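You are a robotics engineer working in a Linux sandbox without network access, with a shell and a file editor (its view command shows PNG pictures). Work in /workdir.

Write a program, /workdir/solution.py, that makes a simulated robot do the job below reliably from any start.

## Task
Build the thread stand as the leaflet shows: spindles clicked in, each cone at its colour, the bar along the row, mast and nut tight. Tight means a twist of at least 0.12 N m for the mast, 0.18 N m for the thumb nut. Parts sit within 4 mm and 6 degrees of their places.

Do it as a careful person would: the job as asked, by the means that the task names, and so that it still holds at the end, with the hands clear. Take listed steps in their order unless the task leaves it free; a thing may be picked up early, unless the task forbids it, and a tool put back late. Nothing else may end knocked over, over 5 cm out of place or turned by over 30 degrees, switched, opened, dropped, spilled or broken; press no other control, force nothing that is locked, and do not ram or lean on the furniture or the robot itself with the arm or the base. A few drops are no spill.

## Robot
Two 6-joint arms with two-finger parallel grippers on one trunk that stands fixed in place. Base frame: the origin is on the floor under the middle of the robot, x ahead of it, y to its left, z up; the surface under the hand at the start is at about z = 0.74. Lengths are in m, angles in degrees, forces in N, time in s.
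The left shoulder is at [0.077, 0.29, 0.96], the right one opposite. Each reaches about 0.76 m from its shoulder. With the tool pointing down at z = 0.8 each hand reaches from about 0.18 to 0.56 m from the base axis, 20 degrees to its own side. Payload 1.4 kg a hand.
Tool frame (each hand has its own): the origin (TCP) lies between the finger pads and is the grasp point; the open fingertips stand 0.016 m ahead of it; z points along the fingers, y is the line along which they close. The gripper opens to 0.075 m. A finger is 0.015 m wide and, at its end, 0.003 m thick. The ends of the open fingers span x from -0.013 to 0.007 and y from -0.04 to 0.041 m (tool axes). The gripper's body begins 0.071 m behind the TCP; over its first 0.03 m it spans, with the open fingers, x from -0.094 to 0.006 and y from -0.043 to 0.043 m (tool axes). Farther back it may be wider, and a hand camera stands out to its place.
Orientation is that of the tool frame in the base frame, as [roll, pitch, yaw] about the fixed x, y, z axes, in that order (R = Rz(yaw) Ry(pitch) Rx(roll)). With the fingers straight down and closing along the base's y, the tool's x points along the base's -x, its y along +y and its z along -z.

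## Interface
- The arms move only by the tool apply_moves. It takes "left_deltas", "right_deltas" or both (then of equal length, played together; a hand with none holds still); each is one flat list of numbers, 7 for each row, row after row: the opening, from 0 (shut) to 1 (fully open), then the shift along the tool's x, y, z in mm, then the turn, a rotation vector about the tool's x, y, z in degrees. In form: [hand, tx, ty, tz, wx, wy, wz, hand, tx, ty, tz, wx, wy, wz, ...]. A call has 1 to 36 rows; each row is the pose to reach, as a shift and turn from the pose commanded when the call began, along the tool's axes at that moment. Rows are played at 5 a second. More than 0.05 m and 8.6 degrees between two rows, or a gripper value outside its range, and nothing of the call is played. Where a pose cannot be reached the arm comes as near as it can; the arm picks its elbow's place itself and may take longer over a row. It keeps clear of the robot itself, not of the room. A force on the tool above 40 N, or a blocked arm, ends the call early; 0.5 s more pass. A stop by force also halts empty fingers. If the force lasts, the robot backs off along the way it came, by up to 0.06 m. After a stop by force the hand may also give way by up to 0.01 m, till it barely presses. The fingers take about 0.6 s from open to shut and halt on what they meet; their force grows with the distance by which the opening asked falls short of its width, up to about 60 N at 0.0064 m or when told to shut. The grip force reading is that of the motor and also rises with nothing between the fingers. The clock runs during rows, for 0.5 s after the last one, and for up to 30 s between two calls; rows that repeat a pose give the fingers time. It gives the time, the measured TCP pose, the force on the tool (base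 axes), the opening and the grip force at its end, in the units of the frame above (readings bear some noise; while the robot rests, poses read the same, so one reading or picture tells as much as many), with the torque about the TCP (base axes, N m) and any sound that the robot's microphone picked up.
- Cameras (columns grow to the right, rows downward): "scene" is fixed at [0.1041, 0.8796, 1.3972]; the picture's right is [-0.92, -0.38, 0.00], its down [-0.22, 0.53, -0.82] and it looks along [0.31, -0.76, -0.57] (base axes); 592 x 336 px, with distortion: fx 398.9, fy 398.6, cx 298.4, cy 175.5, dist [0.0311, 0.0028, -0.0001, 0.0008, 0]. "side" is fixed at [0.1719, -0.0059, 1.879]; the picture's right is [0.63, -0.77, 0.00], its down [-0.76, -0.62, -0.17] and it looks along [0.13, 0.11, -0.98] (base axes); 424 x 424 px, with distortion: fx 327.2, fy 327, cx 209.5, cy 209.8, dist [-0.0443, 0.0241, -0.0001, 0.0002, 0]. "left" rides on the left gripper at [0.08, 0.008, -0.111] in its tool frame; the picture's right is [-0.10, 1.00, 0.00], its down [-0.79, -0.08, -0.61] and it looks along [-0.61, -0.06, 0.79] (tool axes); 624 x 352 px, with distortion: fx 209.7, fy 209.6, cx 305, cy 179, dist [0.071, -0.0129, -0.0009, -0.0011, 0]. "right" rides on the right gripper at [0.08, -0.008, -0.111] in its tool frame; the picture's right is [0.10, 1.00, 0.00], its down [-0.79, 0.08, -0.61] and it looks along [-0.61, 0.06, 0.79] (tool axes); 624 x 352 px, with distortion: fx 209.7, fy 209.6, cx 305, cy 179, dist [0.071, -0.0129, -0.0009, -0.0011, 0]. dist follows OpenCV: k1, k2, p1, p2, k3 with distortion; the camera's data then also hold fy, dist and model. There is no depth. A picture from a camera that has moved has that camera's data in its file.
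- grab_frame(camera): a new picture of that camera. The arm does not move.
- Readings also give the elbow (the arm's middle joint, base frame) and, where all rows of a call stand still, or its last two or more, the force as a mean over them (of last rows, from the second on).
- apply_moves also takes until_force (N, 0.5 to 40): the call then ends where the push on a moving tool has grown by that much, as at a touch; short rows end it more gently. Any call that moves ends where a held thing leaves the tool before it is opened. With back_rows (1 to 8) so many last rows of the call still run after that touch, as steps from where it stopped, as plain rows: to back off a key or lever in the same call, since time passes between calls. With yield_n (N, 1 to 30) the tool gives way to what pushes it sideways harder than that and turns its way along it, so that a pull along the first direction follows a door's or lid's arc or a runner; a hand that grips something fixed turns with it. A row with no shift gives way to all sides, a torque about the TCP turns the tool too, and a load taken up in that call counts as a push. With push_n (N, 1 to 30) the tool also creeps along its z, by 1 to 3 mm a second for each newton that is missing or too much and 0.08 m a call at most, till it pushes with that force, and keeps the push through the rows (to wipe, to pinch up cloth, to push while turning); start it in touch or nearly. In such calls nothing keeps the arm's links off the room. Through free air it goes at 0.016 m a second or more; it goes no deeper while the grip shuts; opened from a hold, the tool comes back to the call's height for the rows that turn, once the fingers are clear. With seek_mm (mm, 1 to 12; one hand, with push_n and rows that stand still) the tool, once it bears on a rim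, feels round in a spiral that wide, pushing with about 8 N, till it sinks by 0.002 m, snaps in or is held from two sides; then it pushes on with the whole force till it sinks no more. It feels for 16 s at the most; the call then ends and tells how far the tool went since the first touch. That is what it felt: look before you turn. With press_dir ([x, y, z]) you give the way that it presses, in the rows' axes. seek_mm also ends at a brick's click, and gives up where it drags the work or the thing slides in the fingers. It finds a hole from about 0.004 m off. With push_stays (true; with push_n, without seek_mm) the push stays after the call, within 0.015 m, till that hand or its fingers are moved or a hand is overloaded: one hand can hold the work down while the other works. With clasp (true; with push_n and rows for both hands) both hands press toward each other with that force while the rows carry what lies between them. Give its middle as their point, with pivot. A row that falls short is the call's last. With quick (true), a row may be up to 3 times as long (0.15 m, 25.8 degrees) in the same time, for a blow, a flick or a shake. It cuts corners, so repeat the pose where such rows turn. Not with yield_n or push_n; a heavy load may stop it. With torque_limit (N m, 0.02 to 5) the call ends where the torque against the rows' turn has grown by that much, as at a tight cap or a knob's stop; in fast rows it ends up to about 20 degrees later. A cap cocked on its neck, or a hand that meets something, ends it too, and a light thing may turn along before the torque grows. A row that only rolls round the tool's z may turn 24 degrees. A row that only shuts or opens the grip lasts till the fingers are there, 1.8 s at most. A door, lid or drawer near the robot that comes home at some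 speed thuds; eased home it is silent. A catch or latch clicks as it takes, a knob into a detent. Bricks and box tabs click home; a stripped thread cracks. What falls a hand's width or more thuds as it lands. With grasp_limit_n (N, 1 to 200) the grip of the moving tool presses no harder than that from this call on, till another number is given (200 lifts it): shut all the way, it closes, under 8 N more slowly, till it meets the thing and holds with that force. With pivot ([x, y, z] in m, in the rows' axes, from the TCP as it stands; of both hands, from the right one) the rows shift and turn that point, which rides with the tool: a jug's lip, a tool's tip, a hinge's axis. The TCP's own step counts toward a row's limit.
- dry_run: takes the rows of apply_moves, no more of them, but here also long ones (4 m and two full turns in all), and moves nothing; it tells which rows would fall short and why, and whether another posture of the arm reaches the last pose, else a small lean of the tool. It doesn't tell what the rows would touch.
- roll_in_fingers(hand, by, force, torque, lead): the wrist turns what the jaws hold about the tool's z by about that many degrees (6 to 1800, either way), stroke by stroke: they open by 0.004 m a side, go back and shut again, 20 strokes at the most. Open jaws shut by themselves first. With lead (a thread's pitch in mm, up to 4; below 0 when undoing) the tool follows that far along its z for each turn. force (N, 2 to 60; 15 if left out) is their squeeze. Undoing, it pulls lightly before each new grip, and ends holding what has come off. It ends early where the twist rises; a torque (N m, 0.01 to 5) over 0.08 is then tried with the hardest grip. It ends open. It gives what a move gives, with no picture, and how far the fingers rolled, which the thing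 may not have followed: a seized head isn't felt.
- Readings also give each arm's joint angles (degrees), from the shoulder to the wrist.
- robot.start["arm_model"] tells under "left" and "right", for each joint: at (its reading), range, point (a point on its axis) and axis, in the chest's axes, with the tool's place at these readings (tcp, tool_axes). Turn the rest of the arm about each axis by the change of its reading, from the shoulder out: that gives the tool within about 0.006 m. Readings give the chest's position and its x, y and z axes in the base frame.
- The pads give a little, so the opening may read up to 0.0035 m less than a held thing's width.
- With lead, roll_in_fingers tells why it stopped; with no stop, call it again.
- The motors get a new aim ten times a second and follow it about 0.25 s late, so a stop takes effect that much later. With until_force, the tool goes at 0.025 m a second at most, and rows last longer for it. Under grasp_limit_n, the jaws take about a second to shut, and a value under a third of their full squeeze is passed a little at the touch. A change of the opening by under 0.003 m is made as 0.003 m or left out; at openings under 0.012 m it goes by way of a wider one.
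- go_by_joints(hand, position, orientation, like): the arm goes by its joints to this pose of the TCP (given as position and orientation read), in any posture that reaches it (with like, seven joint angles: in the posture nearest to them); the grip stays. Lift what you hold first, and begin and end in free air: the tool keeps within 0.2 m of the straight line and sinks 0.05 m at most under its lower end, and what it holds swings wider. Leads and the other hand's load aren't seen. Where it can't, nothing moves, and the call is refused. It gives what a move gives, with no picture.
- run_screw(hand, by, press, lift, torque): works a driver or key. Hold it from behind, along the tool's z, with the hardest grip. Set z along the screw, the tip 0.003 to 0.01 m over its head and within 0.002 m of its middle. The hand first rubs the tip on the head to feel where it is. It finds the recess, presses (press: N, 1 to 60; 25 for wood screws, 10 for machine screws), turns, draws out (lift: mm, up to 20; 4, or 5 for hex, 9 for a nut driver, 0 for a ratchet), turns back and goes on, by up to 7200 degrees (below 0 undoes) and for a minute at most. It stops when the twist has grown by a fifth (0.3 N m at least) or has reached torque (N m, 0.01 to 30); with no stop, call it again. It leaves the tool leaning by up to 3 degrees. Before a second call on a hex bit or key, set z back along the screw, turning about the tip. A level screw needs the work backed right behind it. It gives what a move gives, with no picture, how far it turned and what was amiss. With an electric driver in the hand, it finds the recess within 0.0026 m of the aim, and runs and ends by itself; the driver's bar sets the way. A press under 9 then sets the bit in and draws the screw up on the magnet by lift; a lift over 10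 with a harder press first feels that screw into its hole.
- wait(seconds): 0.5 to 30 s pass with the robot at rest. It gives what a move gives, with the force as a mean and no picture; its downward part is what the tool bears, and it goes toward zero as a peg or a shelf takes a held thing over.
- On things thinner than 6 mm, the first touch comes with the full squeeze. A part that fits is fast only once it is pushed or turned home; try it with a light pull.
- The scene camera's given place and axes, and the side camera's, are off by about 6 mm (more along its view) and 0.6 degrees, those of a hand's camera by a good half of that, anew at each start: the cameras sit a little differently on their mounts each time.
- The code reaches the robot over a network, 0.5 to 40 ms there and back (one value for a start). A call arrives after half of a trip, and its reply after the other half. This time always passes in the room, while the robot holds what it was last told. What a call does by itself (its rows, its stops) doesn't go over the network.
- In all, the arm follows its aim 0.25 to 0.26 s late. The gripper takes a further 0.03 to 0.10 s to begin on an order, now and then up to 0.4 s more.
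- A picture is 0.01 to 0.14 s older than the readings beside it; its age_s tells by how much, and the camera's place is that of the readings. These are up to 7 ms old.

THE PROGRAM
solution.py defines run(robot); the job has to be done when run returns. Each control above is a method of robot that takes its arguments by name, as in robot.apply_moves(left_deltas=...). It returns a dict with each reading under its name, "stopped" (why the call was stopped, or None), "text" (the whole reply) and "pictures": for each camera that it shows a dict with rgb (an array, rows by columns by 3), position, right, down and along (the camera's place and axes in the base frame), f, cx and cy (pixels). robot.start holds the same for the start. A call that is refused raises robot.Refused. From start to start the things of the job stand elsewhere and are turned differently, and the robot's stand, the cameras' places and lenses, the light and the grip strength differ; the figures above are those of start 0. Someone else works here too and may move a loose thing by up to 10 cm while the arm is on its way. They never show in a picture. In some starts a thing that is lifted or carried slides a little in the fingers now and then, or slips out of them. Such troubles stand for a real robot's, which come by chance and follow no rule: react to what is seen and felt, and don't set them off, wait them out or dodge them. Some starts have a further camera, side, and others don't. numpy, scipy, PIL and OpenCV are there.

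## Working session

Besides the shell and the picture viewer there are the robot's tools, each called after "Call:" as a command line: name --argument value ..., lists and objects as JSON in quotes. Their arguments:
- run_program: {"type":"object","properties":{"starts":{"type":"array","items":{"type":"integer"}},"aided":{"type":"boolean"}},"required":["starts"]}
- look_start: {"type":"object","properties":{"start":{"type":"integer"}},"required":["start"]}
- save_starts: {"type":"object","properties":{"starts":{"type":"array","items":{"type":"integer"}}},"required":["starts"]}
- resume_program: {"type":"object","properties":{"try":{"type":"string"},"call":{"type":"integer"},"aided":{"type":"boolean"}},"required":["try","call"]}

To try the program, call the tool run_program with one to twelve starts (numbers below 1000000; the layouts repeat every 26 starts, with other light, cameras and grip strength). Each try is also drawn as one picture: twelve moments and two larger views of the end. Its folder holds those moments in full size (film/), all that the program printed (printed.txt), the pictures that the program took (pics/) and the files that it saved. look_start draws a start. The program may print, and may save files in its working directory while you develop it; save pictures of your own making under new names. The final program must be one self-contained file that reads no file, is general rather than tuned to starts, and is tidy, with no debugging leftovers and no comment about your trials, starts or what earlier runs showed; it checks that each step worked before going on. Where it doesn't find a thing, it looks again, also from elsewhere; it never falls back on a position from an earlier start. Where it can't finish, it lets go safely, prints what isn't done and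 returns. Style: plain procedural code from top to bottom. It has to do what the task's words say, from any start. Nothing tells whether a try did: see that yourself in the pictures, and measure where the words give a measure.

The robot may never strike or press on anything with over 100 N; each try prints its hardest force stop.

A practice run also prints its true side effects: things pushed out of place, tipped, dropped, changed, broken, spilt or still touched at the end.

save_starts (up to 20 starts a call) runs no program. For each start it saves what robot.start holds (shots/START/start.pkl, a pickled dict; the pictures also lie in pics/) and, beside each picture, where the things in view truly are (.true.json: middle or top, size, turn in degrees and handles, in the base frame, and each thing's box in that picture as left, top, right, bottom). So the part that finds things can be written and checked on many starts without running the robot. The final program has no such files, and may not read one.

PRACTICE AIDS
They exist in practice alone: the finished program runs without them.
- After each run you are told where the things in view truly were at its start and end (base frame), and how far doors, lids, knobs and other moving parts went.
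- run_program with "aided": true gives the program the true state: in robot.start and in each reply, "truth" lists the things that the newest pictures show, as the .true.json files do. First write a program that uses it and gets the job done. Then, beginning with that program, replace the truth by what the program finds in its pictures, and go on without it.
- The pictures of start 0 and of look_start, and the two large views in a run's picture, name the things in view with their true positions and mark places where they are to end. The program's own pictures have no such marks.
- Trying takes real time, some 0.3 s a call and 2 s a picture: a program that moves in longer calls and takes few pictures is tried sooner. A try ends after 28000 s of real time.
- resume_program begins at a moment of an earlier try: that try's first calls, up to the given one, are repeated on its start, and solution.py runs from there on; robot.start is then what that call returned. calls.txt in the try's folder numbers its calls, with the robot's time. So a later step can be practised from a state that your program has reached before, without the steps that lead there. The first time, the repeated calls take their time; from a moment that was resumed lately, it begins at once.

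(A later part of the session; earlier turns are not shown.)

```bash
cd /workdir; for k in 13 14 15 16 17 18 19 20 21 22 23 24; do echo "== $k"; grep -E "DROP|FAILED|PRINT|PASS|STAGE|ABORT" runs/052_start$k/log.txt | cut -c1-170; done
```

```text
== 13
  75  226.6 DROP mast row 7 13 [ 581.53 -175.66  796.59]
  77  229.9 PRINT setback: dev drop
 125  359.8 PRINT setback: no mast can be taken
 168  481.2 PRINT setback: no mast can be taken
 208  596.2 PRINT setback: no mast can be taken
 208  596.2 FAILED mast
 276  786.7 DROP spindle row 7 17 [448.29  80.91 821.04]
 278  790.0 PRINT setback: dev drop
 360 1049.9 PASS spindle cost 1.3 pitch 20 at 69 yaw 315 [18.24 -4.85 94.28 44.66 67.32 88.82]
 365 1069.3 PRINT setback: the spindle is not where it was
 414 1214.1 PASS spindle cost 3.0 pitch 5 at 69 yaw 255 [ 15.54  -6.48 107.96  50.28  72.78  95.33]
 431 1254.5 PRINT setback: the spindle cannot be brought to its seat in this hold
 584 1485.3 PRINT setback: the spindle cannot be lined up
 584 1485.3 FAILED spindle
== 14
  77  232.2 DROP mast row 8 19 [ 490.87 -131.45  798.42]
  79  235.4 PRINT setback: dev drop
 136  394.2 PRINT setback: no mast can be taken
 189  541.6 PRINT setback: no mast can be taken
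 230  652.2 PRINT setback: no mast can be taken
 230  652.2 FAILED mast
 281  803.1 DROP spindle row 7 14 [ 446.86 -135.59  810.28]
 283  806.4 PRINT setback: dev drop
 379 1109.3 PRINT setback: no spindle can be taken
 455 1345.0 PRINT setback: no spindle can be taken
 526 1552.3 PRINT setback: no spindle can be taken
 526 1552.3 FAILED spindle
== 15
  79  257.6 DROP mast row 11 31 [393.31 -25.5  832.17]
  81  260.9 PRINT setback: dev drop
 134  417.9 PRINT setback: no mast can be taken
 184  566.3 PRINT setback: no mast can be taken
 236  724.4 PRINT setback: no mast can be taken
 236  724.4 FAILED mast
 300  915.7 DROP spindle row 9 15 [334.11  36.59 811.69]
 302  919.0 PRINT setback: dev drop
 393 1210.9 PASS spindle cost 1.3 pitch 20 at 69 yaw 30 [33.76  3.53 80.25 55.89 83.25 89.17]
 461 1347.8 DROP dish row 7 19 [ 469.92 -376.22  796.87]
 463 1351.1 PRINT setback: dev drop
 547 1565.8 PRINT setback: the adapter is not where it was
 602 1734.5 DROP adapter row 12 19 [408.65 468.47 823.43]
 604 1738.0 PRINT setback: dev drop
 718 2050.4 DROP cone row 6 16 [438.11 309.54 784.07]
 720 2053.7 PRINT setback: dev drop
 818 2343.5 PRINT the thread stand is built
== 16
  82  244.6 DROP mast row 8 29 [ 382.86 -175.37  831.76]
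  84  247.8 PRINT setback: dev drop
 124  350.6 PRINT setback: no mast can be taken
 159  447.0 PRINT setback: no mast can be taken
 196  548.0 PRINT setback: no mast can be taken
 196  548.0 FAILED mast
 253  708.9 DROP spindle row 5 14 [386.84 -42.44 813.42]
 255  712.2 PRINT setback: dev drop
 334  951.6 PASS spindle cost 2.3 pitch 35 at 69 yaw 315 [ 13.21   2.37 103.12  57.85  56.37  41.81]
 401 1097.3 DROP dish row 17 28 [442.22 -87.77 922.24]
 403 1100.6 PRINT setback: dev drop
 515 1383.7 DROP adapter row 4 18 [448.86  81.92 863.19]
 517 1386.9 PRINT setback: dev drop
 632 1717.9 DROP cone row 22 35 [407.64  63.72 932.7 ]
 634 1721.2 PRINT setback: dev drop
 697 1908.3 PRINT setback: no cone can be brought to its seat
 767 2143.5 PRINT setback: no cone can be brought to its seat
 833 2365.1 PASS cone cost 4.8 pitch 5 at 83 yaw 285 [41.16 10.68 76.71 30.84 91.46 83.58]
 882 2473.0 PRINT the thread stand is built
== 17
  81  247.9 DROP mast row 22 29 [435.99   8.07 800.59]
  83  251.2 PRINT setback: dev drop
 179  526.4 PASS mast cost 1.0 pitch 35 at 190 yaw 315 [ 32.63 -17.94 139.72 -22.71  89.05 -48.18]
 441  894.8 PRINT setback: the mast cannot be lined up
 643 1292.2 DROP spindle row 7 24 [ 498.43 -206.49  922.52]
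 645 1295.5 PRINT setback: dev drop
 714 1475.8 PASS spindle cost 2.1 pitch 35 at 69 yaw 330 [30.44 34.14 50.28 56.52 61.09 55.38]
 834 1690.3 DROP dish row 6 16 [ 436.04 -213.92  899.05]
 836 1693.6 PRINT setback: dev drop
 943 1932.9 DROP adapter row 12 19 [544.02 176.86 820.55]
 945 1936.2 PRINT setback: dev drop
1045 2182.3 DROP cone row 6 26 [415.89 374.55 902.77]
1047 2185.6 PRINT setback: dev drop
1100 2323.7 PRINT setback: stopped in row 16 (left hand): the held thing left the tool; the commanded pose is now the measured one
1185 2523.2 PRINT setback: the way is beyond the reach of the left arm
1185 2523.2 PRINT setback: the way is beyond the reach of the left arm
1185 2523.2 FAILED cone
1185 2523.2 PRINT setback: the way is beyond the reach of the left arm
1185 2523.2 PRINT setback: the way is beyond the reach of the left arm
1185 2523.2 PRINT setback: the way is beyond the reach of the left arm
1185 2523.2 PRINT setback: the way is beyond the reach of the left arm
1185 2523.2 FAILED bar
== 18
  76  232.1 DROP mast row 12 23 [484.68  17.11 816.65]
  78  235.4 PRINT setback: dev drop
 130  378.5 PRINT setback: no mast can be taken
 193  557.0 PRINT setback: no mast can be taken
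 255  735.7 PRINT setback: no mast can be taken
 255  735.7 FAILED mast
 331  954.3 DROP spindle row 7 16 [510.07 -43.97 826.87]
 333  957.6 PRINT setback: dev drop
 387 1116.3 PRINT setback: no spindle can be taken
 443 1299.2 PRINT setback: no spindle can be taken
 509 1504.3 PRINT setback: no spindle can be taken
 509 1504.3 FAILED spindle
== 19
  74  222.3 DROP mast row 9 34 [ 405.35 -109.34  797.73]
  76  225.6 PRINT setback: dev drop
 116  328.8 PRINT setback: no mast can be taken
 155  446.3 PRINT setback: no mast can be taken
 200  573.6 PRINT setback: no mast can be taken
 200  573.6 FAILED mast
 250  725.3 DROP spindle row 5 20 [457.53 115.53 834.08]
 252  728.6 PRINT setback: dev drop
 351 1008.7 PASS spindle cost 1.9 pitch 35 at 69 yaw 285 [31.81 26.26 67.94 45.85 86.48 97.74]
 421 1158.0 DROP dish row 7 16 [355.68 164.75 899.27]
 423 1161.3 PRINT setback: dev drop
 518 1392.7 DROP adapter row 8 14 [328.29 201.82 896.94]
 520 1396.0 PRINT setback: dev drop
 610 1687.1 PRINT setback: the fingers did not close on the adapter
 686 1934.7 PASS adapter cost 5.4 pitch 20 at 22 yaw 90 [ 64.83  -8.39 103.    19.77  97.06 -33.77]
 703 1973.8 PRINT setback: the adapter cannot be brought to its seat in this hold
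 765 2125.6 DROP cone row 15 32 [420.16 323.76 942.52]
 767 2128.9 PRINT setback: dev drop
 851 2382.9 PRINT setback: stopped in row 13 (left hand): the held thing left the tool; the commanded pose is now the measured one
 932 2636.7 PASS cone cost 3.7 pitch 35 at 75 yaw 285 [24.51 20.58 71.99 54.21 48.93 63.91]
 977 2738.2 PRINT the thread stand is built
== 20
  77  234.4 DROP mast row 13 25 [495.37 -34.98 829.81]
  79  237.7 PRINT setback: dev drop
 147  420.6 PASS mast cost 1.7 pitch 35 at 190 yaw 345 [ 21.42   6.05 141.39 -54.62  57.06 -47.18]
 308  780.3 DROP spindle row 8 16 [ 590.54 -130.06  805.44]
 310  783.6 PRINT setback: dev drop
 415 1049.9 DROP dish row 8 15 [428.8  -77.26 901.35]
 417 1053.2 PRINT setback: dev drop
 525 1360.3 DROP adapter row 12 19 [564.18 343.33 819.49]
 527 1363.7 PRINT setback: dev drop
 619 1578.5 DROP cone row 11 27 [418.76 258.95 837.59]
 621 1581.8 PRINT setback: dev drop
 717 1825.1 DROP bar row 11 23 [ 338.6    81.57 1022.52]
 719 1828.5 PRINT setback: dev drop
 767 1941.7 PRINT setback: the fingers did not close on the bar
 801 2029.5 PRINT setback: no bar can be brought to its seat
 830 2107.2 PRINT setback: no bar can be brought to its seat
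 830 2107.2 FAILED bar
== 21
  75  223.9 DROP mast row 5 13 [560.58 -92.07 784.1 ]
  77  226.9 PRINT setback: dev drop
 271  649.6 DROP spindle row 4 17 [510.22 187.06 824.33]
 273  652.9 PRINT setback: dev drop
 349  873.1 PRINT setback: no spindle can be taken
 398 1013.4 PRINT setback: no spindle can be taken
 452 1186.4 PRINT setback: no spindle can be taken
 452 1186.4 FAILED spindle
 529 1416.2 DROP bar row 13 30 [296.42 139.81 994.44]
 531 1419.5 PRINT setback: dev drop
 608 1671.0 PRINT setback: no bar can be taken
 689 1935.7 PRINT setback: no bar can be taken
 787 2250.0 PRINT setback: no bar can be taken
 787 2250.0 FAILED bar
== 22
  79  239.1 DROP mast row 4 35 [ 493.57 -214.02  845.26]
  81  242.4 PRINT setback: dev drop
 131  376.8 PRINT setback: no mast can be taken
 174  488.5 PRINT setback: no mast can be taken
 228  646.0 PRINT setback: no mast can be taken
 228  646.0 FAILED mast
 293  828.2 DROP spindle row 9 22 [ 435.82 -208.72  849.71]
 295  831.5 PRINT setback: dev drop
 386 1105.6 PRINT setback: no spindle can be taken
 443 1281.5 PRINT setback: no spindle can be taken
 553 1608.2 PRINT setback: the fingers did not close on the spindle
 553 1608.2 FAILED spindle
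== 23
  78  224.7 DROP mast row 10 27 [450.49  16.78 827.25]
  80  228.0 PRINT setback: dev drop
 155  469.8 PASS mast cost 1.5 pitch 35 at 190 yaw 285 [ 27.64 -21.15 139.29 -26.77  59.71 -48.58]
 318  829.8 DROP spindle row 16 25 [429.54 145.64 830.06]
 320  833.1 PRINT setback: dev drop
 395 1045.0 PASS spindle cost 3.5 pitch 5 at 77 yaw 240 [ 21.26 -19.31 124.26  -4.56  74.09  71.44]
 414 1094.3 PRINT setback: the spindle cannot be brought to its seat in this hold
 486 1250.8 DROP dish row 11 19 [ 318.91   72.08 1009.89]
 488 1254.1 PRINT setback: dev drop
 599 1515.0 DROP adapter row 6 28 [523.32 238.57 896.86]
 601 1518.3 PRINT setback: dev drop
 651 1679.7 PRINT a view is left out: stopped in row 28 (left hand): the arm was blocked; the commanded pose is now the measured one
 685 1762.1 PRINT a view is left out: stopped in row 16 (left hand): the held thing left the tool; the commanded pose is now the measured one
 688 1767.9 PRINT setback: the adapter has left the fingers
 798 2114.6 PASS adapter cost 4.9 pitch 50 at 14 yaw 90 [ 33.55  -4.93 118.9  -13.64  60.33 -19.8 ]
 822 2160.5 PRINT setback: the adapter cannot be brought to its seat in this hold
 892 2335.6 DROP cone row 12 20 [396.45 153.76 886.8 ]
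 894 2338.5 PRINT setback: dev drop
 991 2603.0 DROP bar row 4 18 [282.82   0.3  791.59]
 993 2606.3 PRINT setback: dev drop
1105 2854.8 DROP nut row 11 30 [ 491.39 -108.28  997.02]
1107 2858.1 PRINT setback: dev drop
1165 3006.3 PASS nut cost 5.7 pitch 35 at 6 yaw 135 [ 35.62  16.84  98.69 -18.06  64.87 100.  ]
1207 3092.5 PRINT setback: the nut has turned in the fingers
1222 3141.3 PRINT setback: the nut is not where it was
1490 3812.1 PRINT the thread stand is built
== 24
  75  240.4 DROP mast row 10 28 [ 243.65 -281.02  806.54]
  77  243.7 PRINT setback: dev drop
 146  429.1 PASS mast cost 0.8 pitch 35 at 190 yaw 300 [ 44.45 -22.8  102.22  34.82  85.26 -52.79]
 170  483.1 PRINT setback: stopped in row 14 (left hand): the held thing left the tool; the commanded pose is now the measured one
 244  682.2 PASS mast cost 2.5 pitch 35 at 190 yaw 75 [ 31.77  -2.8  132.81 -37.98  53.68 -47.94]
 249  697.4 PRINT setback: the mast is not where it was
 290  819.7 PASS mast cost 5.1 pitch 35 at 190 yaw 45 [ 38.96  28.77  78.93  30.86  64.69 -49.65]
 401 1010.3 PRINT setback: the mast has not taken hold
 401 1010.3 FAILED mast
 438 1100.8 PRINT setback: the mast has not taken hold
 592 1306.0 PRINT setback: the mast cannot be lined up
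 645 1384.5 PRINT setback: the mast cannot be lined up
 646 1386.6 PRINT setback: there is no room to set the mast down
 646 1386.6 FAILED spindle
```

```bash
cd /workdir; cat src/a_head.py src/c_motion.py src/d_room.py
```

```text
"""Builds the thread stand: mast, spindles, dishes, adapters, cones, guide bar and thumb nut.

The hand cameras survey the table and calibrate both arms on the base plate. Each part is then
found by its outline, gripped, measured in the fingers, steered to its seat by sight and checked.
Lengths are in m and angles in rad, except in the tables of shapes, which are in mm.
"""
from functools import lru_cache, reduce
from types import SimpleNamespace

import cv2
import numpy as np
from scipy.ndimage import gaussian_filter, map_coordinates
from scipy.optimize import linear_sum_assignment
from scipy.sparse.csgraph import dijkstra
from scipy.spatial import ConvexHull, cKDTree
from scipy.spatial.transform import Rotation

MM = 0.001
DEG = np.pi / 180
TABLE = 0.74
WIDEST = 0.075
UP = np.array([0.0, 0.0, 1.0])

world = SimpleNamespace()


class Setback(Exception):
    """A step did not go as planned, and things may not be where they were."""


class Miss(Setback):
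    """A part did not go onto its seat; it is still in the fingers."""


# ---------------------------------------------------------------- motion

FRICTION = np.array([0.55, 0.45, 1.12, 1.45, 1.05, 0.95]) * DEG
FRICTION_PER_SAG = np.array([0, 1.23, 0, 0, 0, 0])
BIAS = np.array([0, -0.2, -0.17, 0, 0, 0]) * DEG
STIFFNESS = np.array([80, 80, 80, 18, 18, 18.0])


def note(reply):
    for arm in world.arms:
        take_readings(arm, reply)
    world.heard += [sound for sound in ('snap', 'click') if sound in reply['text'].partition('heard')[2]]
    world.clock = reply['clock']  # DEV
    dev_reply(reply)  # DEV


def resync(arm):
    """Makes the commanded pose the measured one."""
    p, R, _, _ = chain(arm, arm.q)
    aim = arm.q.copy()
    try:
        note(world.robot.go_by_joints(
            hand=arm.name, position=p.tolist(), like=np.insert(aim / DEG, 2, 0).tolist(),
            orientation=Rotation.from_matrix(R).as_euler('xyz', degrees=True).tolist()))
        arm.aim = aim
    except world.robot.Refused as refusal:
        print(f'the {arm.name} arm keeps its aim: {refusal}')


def play(arm, commands, **limits):
    """Sends joint commands as rows of tool moves, with the fingers at arm.opening."""
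    commands = np.vstack([arm.aim, commands])
    p, R, _, _ = chain(arm, commands)
    counts = np.maximum(np.linalg.norm(np.diff(p, axis=0), axis=1) / 0.046,
                        np.linalg.norm(turn_between(R[:-1], R[1:]), axis=1) / (8.2 * DEG)).astype(int) + 1
    commands = np.vstack([np.linspace(a, b, n + 1)[1:] for a, b, n in zip(commands, commands[1:], counts)])
    for part in np.array_split(commands, (len(commands) + 35) // 36):
        p0, R0, _, _ = chain(arm, arm.aim)
        p, R, _, _ = chain(arm, part)
        rows = np.c_[np.full(len(part), np.clip(arm.opening / WIDEST, 0, 1)), (p - p0) @ R0 / MM,
                     Rotation.from_matrix(R0.T @ R).as_rotvec(degrees=True)]
        reply = world.robot.apply_moves(**{arm.name + '_deltas': rows.ravel().tolist()}, **limits)
        note(reply)
        arm.aim = part[-1]
        if reply['stopped'] or 'out of reach' in reply['text']:
            arm.aim = arm.q.copy() if reply['stopped'] else arm.aim
            resync(arm)
            raise Setback(reply['stopped'] or f'the {arm.name} arm fell short')


def leads(arm, q):
    """How far the command has to be from each joint to move it down, and to move it up."""
    friction = FRICTION + FRICTION_PER_SAG * np.abs(sag(arm, q))
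    return BIAS - friction + arm.lag[0], BIAS + friction + arm.lag[1]


def at_ease(arm, q):
    """The command under which the arm rests at q without pressing on anything."""
    return q + np.mean(leads(arm, q), axis=0)


def yield_under(arm, q, force):
    """How far the joints' springs have to be wound for the tool to exert this force."""
    p, _, axes, points = chain(arm, q)
    return force @ jacobian(p, axes, points)[..., :3, :] / STIFFNESS


def glide(arm, path, force=np.zeros(3), free=True, hold=2):
    """Follows a joint path with the command leading by each joint's friction, which free moves keep learning."""
    path = np.atleast_2d(path)
    steps = np.diff(np.vstack([arm.q, path]), axis=0)
    moving = np.abs(steps).sum(0) > 0.05 * DEG
    down, up = leads(arm, path)
    wound = yield_under(arm, path, force)
    commands = path + wound + np.where(moving, np.where(steps > 0, up, down), (down + up) / 2)
    play(arm, [commands[0] - steps[0], *commands] + [commands[-1]] * hold + [at_ease(arm, path[-1]) + wound[-1]])
    if free:
        joints = np.flatnonzero(moving)
        arm.lag[(steps[-1, joints] > 0).astype(int), joints] += 0.3 * (path[-1] - arm.q)[joints]
        arm.lag = np.clip(arm.lag, -0.8 * DEG, 0.8 * DEG)


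def follow(arm, place, R, **how):
    """Takes the tool through a row of nearby poses."""
    path, ok = solve(arm, place, R, arm.q)
    if not ok.all():
        raise Setback(f'the way is beyond the reach of the {arm.name} arm')
    glide(arm, path, **how)


def slide(arm, place, R, step=6 * MM, **how):
    """Moves the tool along a straight line."""
    p0, R0 = tool_pose(arm)
    swing = turn_between(R0, R)
    count = int(max(np.linalg.norm(place - p0), 0.1 * np.linalg.norm(swing)) / step) + 1
    share = np.linspace(0, 1, count + 1)[1:, None]
    follow(arm, p0 + (place - p0) * share, turn(swing * share) @ R0, **how)


def settle_at(arm, place, R, tolerance=1.2 * MM, step=6 * MM):
    """Slides to a pose in free air, and again while the readings are off."""
    for _ in range(4):
        slide(arm, place, R, step)
        if np.linalg.norm(tool_pose(arm)[0] - place) < tolerance:
            break


def nudge(arm, change):
    """Moves single joints by a little while friction holds the others, and learns how much lead that takes."""
    goal, sense = arm.q + change, np.sign(change)
    ways = (change > 0).astype(int), np.arange(6)
    down, up = leads(arm, arm.q)
    resting = at_ease(arm, goal)
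    play(arm, [resting + sense * ((up - down) / 2 + arm.knack[ways])] * 4 + [resting])
    short = sense * (goal - arm.q)
    stuck = short > 0.7 * np.abs(change)
    arm.knack[ways] += np.clip(0.4 * short, np.where(stuck, 0.07, -0.15) * DEG, 0.15 * DEG)
    arm.knack = np.clip(arm.knack, -0.8 * DEG, 0.8 * DEG)


def set_fingers(arm, opening, force=200):
    arm.opening = opening
    play(arm, [at_ease(arm, arm.q)] * (4 if force == 200 else 8), grasp_limit_n=force)


def move_through(arm, postures):
    """Goes from posture to posture, easing in and out of each."""
    path = []
    for a, b in zip([arm.q] + postures, postures):
        p, R, _, _ = chain(arm, np.linspace(a, b, 9))
        count = int(max(np.linalg.norm(np.diff(p, axis=0), axis=1).sum() / 0.028,
                        np.linalg.norm(turn_between(R[:-1], R[1:]), axis=1).sum() / (5 * DEG),
                        np.abs(b - a).max() / (5 * DEG))) + 2
        share = np.linspace(0, 1, count + 1)[1:, None]
        path.append(a + (b - a) * (share - 0.08 * np.sin(2 * np.pi * share)))
    glide(arm, np.vstack(path))


# ---------------------------------------------------------------- the things and the room they take

SEATS = np.array([[-140, 5.2, 0], [-56, 5.2, 0], [56, 5.2, 0], [140, 5.2, 0]]) * MM
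MIDDLE = np.array([0, 5.2, 0]) * MM
COLOURS = ['yellow', 'orange', 'teal', 'purple']


def solid(corners):
    corners = np.array(corners, float) * MM
    planes = np.unique(ConvexHull(corners).equations.round(7), axis=0)
    return SimpleNamespace(planes=planes, corners=corners)


def drum(r0, r1, z0, z1, x=0, y=0):
    return solid([(x + r * np.cos(a), y + r * np.sin(a), z)
                  for r, z in ((r0, z0), (r1, z1)) for a in np.arange(12) * 30 * DEG])


def block(x0, x1, y0, y1, z0, z1):
    return solid([(x, y, z) for x in (x0, x1) for y in (y0, y1) for z in (z0, z1)])


def finger(side, levels):
    return solid([(x, side * y, z) for z, back, thickness in levels for x in (6, back) for y in (0, thickness)])


def beads(a, b, radius, count):
    return np.c_[np.linspace(a, b, count), np.full(count, radius)] * MM


SOLIDS = {
    'base': [block(-180, 180, -50, 50, 0, 13)] + [drum(12, 12, 13, 28.5, x, 5.2) for x in (-140, -56, 0, 56, 140)],
    'rack': [block(-115, 115, -30, 30, 0, 22)],
    'rest': [block(-101, 101, -20, 20, 0, 12)],
    'spindle': [drum(3.5, 3.5, 0, 99), drum(6.3, 6.3, 13, 15)],
    'mast': [drum(3.5, 3.5, 0, 11), drum(9.8, 9.8, 11, 18), drum(6, 6, 18, 185), drum(10.5, 10.5, 185, 211),
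             drum(3, 3, 211, 230)],
    'dish': [drum(33, 33, 0, 4), drum(10, 10, 4, 15)],
    'adapter': [drum(18, 15, 0, 42)],
    'cone': [drum(30.5, 25, 8, 103), drum(18, 14.3, 0, 113)],
    'bar': [block(-158, 158, -9, 9, 0, 8)],
    'nut': [drum(7, 7, 0, 5), drum(12.2, 12.2, 5, 16)],
    'leaflet': [solid([(x, y, z) for x in (-220, 220) for y, z in ((0, 0), (110, 280), (300, 280), (300, 0))])],
    'zone': [block(0, 600, -900, 900, 0, 250), block(-250, 0, -900, 900, 0, 125)],
    'trunk': [block(-100, 150, -430, 430, 54, 114), block(-100, 150, -170, 170, 0, 54), block(-90, 30, -40, 40, 0, 1200),
              drum(42, 48, 114, 320, 62, 300), drum(42, 48, 114, 320, 62, -300)],
    'ledge': [block(-100, 162, -430, 430, 54, 114)],
    'palm': [block(-96, 7, -43, 43, -86, -56), drum(29, 29, -240, -86, -44), block(-44, 106, -16, 16, -140, -112)],
    **{name: [finger(side, [(16, -6, 3), (-20, -41, 15)]), finger(side, [(-20, -41, 15), (-58, -96, 29)])]
       for name, side in (('finger+', 1), ('finger-', -1))}}
CORNERS = {kind: np.vstack([shape.corners for shape in shapes]) for kind, shapes in SOLIDS.items()}
BOUNDS = {kind: np.array([corners.min(0), corners.max(0)]) for kind, corners in CORNERS.items()}
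LOAD_BEADS = {
    'spindle': beads((0, 0, 6), (0, 0, 95), 7, 9),
    'mast': beads((0, 0, 9), (0, 0, 222), 10, 15),
    'dish': np.vstack([beads((x, -y, 4), (x, y, 4), 9, 4) for x, y in ((-22, 13), (-8, 24), (8, 24), (22, 13))]),
    'adapter': beads((0, 0, 12), (0, 0, 30), 20, 2),
    'cone': beads((0, 0, 22), (0, 0, 88), 33, 4),
    'bar': beads((-152, 0, 4), (152, 0, 4), 11, 21),
    'nut': beads((0, 0, 9), (0, 0, 9), 13, 1)}
FINGER_BEADS = np.vstack([beads((6 - r, r, z), (back + r, r, z), r, count) for z, back, r, count in (
    (14, -7, 2, 3), (9, -12, 2.5, 3), (2, -18, 3.5, 3), (-6, -26, 5, 3), (-15, -36, 6.5, 3), (-25, -48, 9, 3),
    (-36, -63, 12, 3), (-50, -88, 14.5, 4))])
HAND_BEADS = np.vstack([beads((-81, y, -71), (-8, y, -71), 16, 5) for y in (-28, 0, 28)] + [
    beads((-83, -25, -96), (-83, 25, -96), 16, 3), beads((-44, 0, -105), (-44, 0, -200), 33, 5),
    beads((0, 0, -124), (70, 0, -124), 13, 5), beads((90, 0, -124), (90, 0, -124), 22, 1)])
# What the controller keeps off the robot's body: the fully open hand with a margin.
GUARD_BEADS = np.vstack([beads(a, b, 15, count) * [1, side, 1, 1] for side in (1, -1) for a, b, count in (
    ((5, 40, 14), (5, 45, -11), 3), ((5, 45, -11), (5, 62, -57), 4), ((-8, 40, 14), (-92, 62, -57), 9),
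    ((5, 62, -57), (-92, 62, -57), 6), ((5, 62, -70), (-92, 62, -70), 6))] + [beads((0, 0, -124), (87, 0, -124), 31, 5)])


def make_thing(kind, place, R=np.eye(3), parent=None, colour=None):
    """A thing has its pose in its parent's axes: those of the room, of another thing or of an arm's tool."""
    return SimpleNamespace(kind=kind, colour=colour, parent=parent, place=np.array(place, float), R=R,
                           pivot=np.zeros(3), slack=np.zeros(6), bias=np.zeros(1),
                           seat=None, spot=None, origin=None, tries=0, dips=0, entered=False, fast=False, home=False)


def lever(point, axes):
    """The twists of shifts along these axes and of turns about them through a point."""
    return np.block([[axes, np.cross(point, axes.T).T], [np.zeros((3, 3)), axes]])


def frame(thing, stances=None):
    """A thing's place and axes in the room, and for each adjustable vector the twists by which it moves the thing."""
    if thing is None:
        return np.zeros(3), np.eye(3), []
    if hasattr(thing, 'stance'):
        stance = stances[thing.name] if stances else thing.stance
        p, R, axes, points = chain(thing, stance.q + stance.play + thing.zero + sag(thing, stance.q))
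        joints = np.vstack([np.cross(points + thing.shift, axes).T, axes.T])
        return p + thing.shift, R, [(stance.play, joints), (thing.zero, joints), (thing.shift, np.eye(6, 3))]
    p, R, levers = frame(thing.parent, stances)
    pivot = p + R @ (thing.place + thing.R @ thing.pivot)
    R = R @ thing.R
    turned = R @ turn(thing.slack[3:])
    return pivot + R @ thing.slack[:3] - turned @ thing.pivot, turned, levers + [(thing.slack, lever(pivot, R))]


def place_of(thing):
    return frame(thing)[0]


def yaw_of(R):
    return np.arctan2(R[1, 0] - R[0, 1], R[0, 0] + R[1, 1])


def posed(yaw, tilt):
    """The axes of a thing whose top leans toward a heading by a tilt."""
    return turn(np.multiply.outer(yaw, UP)) @ turn([0, tilt, 0])


def leaning_of(R):
    """The heading toward which a thing's top leans, and its tilt."""
    return np.arctan2(R[1, 2], R[0, 2]), np.arccos(np.clip(R[2, 2], -1, 1))


def has_toppled(thing):
    return thing.parent is None and thing.R[2, 2] < 0.7


def lies(thing):
    return has_toppled(thing) and thing.R[2, 2] > -0.7


def middle_of(thing):
    p, R, _ = frame(thing)
    return p + R @ BOUNDS[thing.kind].mean(0)


def centred(like, middle, R, ground=None):
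    """A part like another one, with its middle at a place, or over it and its lowest point on a ground."""
    part = make_thing(like.kind, middle - R @ BOUNDS[like.kind].mean(0), R, colour=like.colour)
    part.pivot = BOUNDS[like.kind].mean(0)
    if ground:
        part.place[2] = ground - (CORNERS[like.kind] @ R[2]).min()
    return part


def put(thing, place, R, parent=None):
    """Sets a thing's pose, given in the room's axes, and what carries it from now on."""
    p0, R0, _ = frame(parent)
    thing.parent, thing.place, thing.R = parent, R0.T @ (place - p0), R0.T @ R
    thing.slack[:] = 0


def things_of(kind):
    return [thing for thing in world.things if thing.kind == kind]


def forget(thing):
    world.things = [other for other in world.things if other is not thing]


def other_arm(arm):
    return world.arms[arm is world.arms[0]]


def hand_beads(width):
    jaw = FINGER_BEADS + [0, width / 2, 0, 0]
    return np.vstack([jaw, jaw * [1, -1, 1, 1], HAND_BEADS])


def beads_at(own, places, axes):
    return places[..., None, :] + own[:, :3] @ np.swapaxes(axes, -1, -2), own[:, 3]


def arm_beads(arm, q, width, load=None):
    """Spheres that cover the hand, its load and the arm, the upper arm last: centres (n, m, 3) and radii (m)."""
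    p, R, _, points = chain(arm, q + arm.zero + sag(arm, q))
    p, points = p + arm.shift, points + arm.shift
    local = [hand_beads(width)]
    if load is not None:
        (p_load, R_load, _), (p_tool, R_tool, _) = frame(load), frame(arm)
        own = LOAD_BEADS[load.kind]
        local.append(np.c_[(own[:, :3] @ R_load.T + p_load - p_tool) @ R_tool, own[:, 3]])
    local = np.vstack(local)
    centres, radii = [p[:, None] + local[:, :3] @ np.swapaxes(R, 1, 2)], [local[:, 3]]
    wrist = p + R @ [-0.044, 0, -0.166]
    for a, b, radius, count in ((wrist, wrist + 1.6 * (points[:, 4] - wrist), 0.036, 3),
                                (points[:, 4], points[:, 3], 0.042, 3), (points[:, 3], points[:, 2], 0.045, 7),
                                (points[:, 2], points[:, 1], 0.045, 6)):
        centres.append(np.linspace(a, b, count, axis=1))
        radii.append(np.full(count, radius))
    return np.concatenate(centres, 1), np.concatenate(radii)


def gaps_to(thing, centres, radii):
    """How far each sphere is from a thing, up to 0.05 m."""
    p, R, _ = frame(thing)
    gaps = np.full(centres.shape[:-1], 0.05)
    radii = np.broadcast_to(radii, gaps.shape)
    solids, (low, high) = SOLIDS[thing.kind], BOUNDS[thing.kind]
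    middle, half = p + R @ (low + high) / 2, np.abs(R) @ (high - low) / 2 + 0.04
    near = np.abs(centres[..., 2] - middle[2]) < half[2] + radii
    near[near] = (np.abs(centres[near] - middle) < half + radii[near][:, None]).all(1)
    local = (centres[near] - p) @ R
    gaps[near] = np.min([(local @ s.planes[:, :3].T + s.planes[:, 3]).max(1) for s in solids], 0) - radii[near]
    return gaps


def clearance(arm, q, width, load=None, ignore=(), mind_other=True):
    """The smallest gap between the arm and anything else, for each of these postures."""
    centres, radii = arm_beads(arm, q, width, load)
    upper = centres[:, -6:]
    gaps = np.full(centres.shape[:2], 0.05)
    if mind_other:
        other = other_arm(arm)
        theirs, their_radii = arm_beads(other, other.q[None], other.width, other.load)
        distance, index = cKDTree(theirs[0]).query(centres, distance_upper_bound=0.17)
        gaps = np.minimum(gaps, distance - np.append(their_radii, 0)[index] - radii - 0.025)
    gaps, centres, radii = np.minimum(gaps[:, :-6], gaps[:, -6:].min(1, keepdims=True)), centres[:, :-6], radii[:-6]
    gaps = np.minimum(gaps, centres[..., 2] - radii - TABLE + 10 * MM * (radii < 4 * MM))
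    gaps = np.min([gaps, gaps_to(world.trunk, centres, radii + 4 * MM), gaps_to(world.ledge, centres, radii)], 0)
    for thing in world.things:
        if thing is not arm.load and not any(thing is skipped for skipped in ignore):
            gaps = np.minimum(gaps, gaps_to(thing, centres, radii))
    camera = centres[:, 2 * len(FINGER_BEADS) + len(HAND_BEADS) - 1, None]
    p, R, _, _ = chain(arm, q)
    guarded = gaps_to(world.trunk, *beads_at(GUARD_BEADS, p, R))
    return np.min([gaps.min(1), guarded.min(1), np.linalg.norm(upper - camera, axis=2).min(1) - 0.08], 0)


def gaps_between(centres, radii, others, other_radii):
    """The smallest gap between two sets of spheres, for each pair of their poses."""
    squares = (centres ** 2).sum(-1)[..., None] + (others ** 2).sum(-1)[..., None, :] - 2 * centres @ np.swapaxes(others, -1, -2)
    return (np.sqrt(squares.clip(0)) - radii[:, None] - other_radii).min((-1, -2))


def bearing(arm, place):
    """The heading from the arm's foot to a place."""
    return np.arctan2(place[..., 1] - arm.point[0, 1], place[..., 0] - arm.point[0, 0])


def wrist_is_safe(q):
    return np.abs(q[..., 4] - 90 * DEG) < 70 * DEG


def find_route(arm, goal, width, margin):
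    """A chain of postures to the goal that keeps a margin, checked lazily on a random roadmap; failures favour short legs."""
    ends = np.array([arm.q, goal])
    p, R = tool_pose(arm, ends)
    draw = world.random.uniform
    count = 160
    heading = draw(bearing(arm, p).min() - 0.4, bearing(arm, p).max() + 0.4, count)
    spots = arm.point[0] + np.c_[np.cos(heading), np.sin(heading), np.zeros(count)] * draw(0.22, 0.58, (count, 1))
    spots[:, 2] = draw(0.9, 1.17, count)
    axes = facing(heading + draw(-0.9, 0.9, count), draw(0.1, 1.0, count))
    side = np.arange(count // 2) % 2
    scatter = draw(0, 1, (len(side), 1))
    spots[:len(side)] = p[side] + scatter * draw(-0.09, 0.09, (len(side), 3)) + above(draw(0.02, 0.25, len(side)))
    axes[:len(side)] = turn(scatter * draw(-0.3, 0.3, (len(side), 3))) @ R[side]
    nodes, ok = solve(arm, spots, axes)
    nodes = nodes[ok & wrist_is_safe(nodes)]
    nodes = np.vstack([ends, nodes[clearance(arm, nodes, width, arm.load) > margin]])
    lengths = np.linalg.norm((nodes[:, None] - nodes) * [0.5, 0.5, 0.35, 0.22, 0.22, 0.15], axis=2)
    end_gaps = clearance(arm, ends, width, arm.load)
    proven, blocked = np.zeros((2, *lengths.shape), bool)
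    for failures in range(250):
        costs = lengths + 0.08 + failures * lengths ** 3 * ~proven
        total, before = dijkstra(costs * ~blocked, indices=0, return_predecessors=True)
        if not np.isfinite(total[1]):
            break
        route = [1]
        while route[0] != 0:
            route.insert(0, before[route[0]])
        for a, b in zip(route, route[1:]):
            if not proven[a, b]:
                path = np.linspace(nodes[a], nodes[b], int(lengths[a, b] / 0.008) + 3)
                away = np.linalg.norm(tool_pose(arm, path)[0][:, None] - p, axis=2)
                needed = np.minimum(margin, (end_gaps - 2 * MM + 0.15 * away).min(1))
                if (clearance(arm, path, width, arm.load) < needed).any():
                    blocked[a, b] = blocked[b, a] = True
                    break
                proven[a, b] = proven[b, a] = True
        else:
            return list(nodes[route[1:]])
    return None


def travel(arm, goal, opening=None):
    """Goes to a posture round everything that is known."""
    arm.opening = arm.opening if opening is None else opening
    for margin in (0.028, 0.02, 0.015, 0.011, 0.008, 0.008):
        route = find_route(arm, goal, max(arm.width, arm.opening), margin)
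        if route:
            return move_through(arm, route)
    raise Setback(f'the {arm.name} arm finds no free way')


def park(arm):
    """Takes the arm up and out to its own side."""
    side = np.sign(arm.point[0, 1])
    goal, _ = solve(arm, np.array([0.2, 0.58 * side, 1.09]), facing(60 * DEG * side, 25 * DEG))
    if np.abs(goal - arm.q).max() > 5 * DEG:
        travel(arm, goal)
        resync(arm)
```

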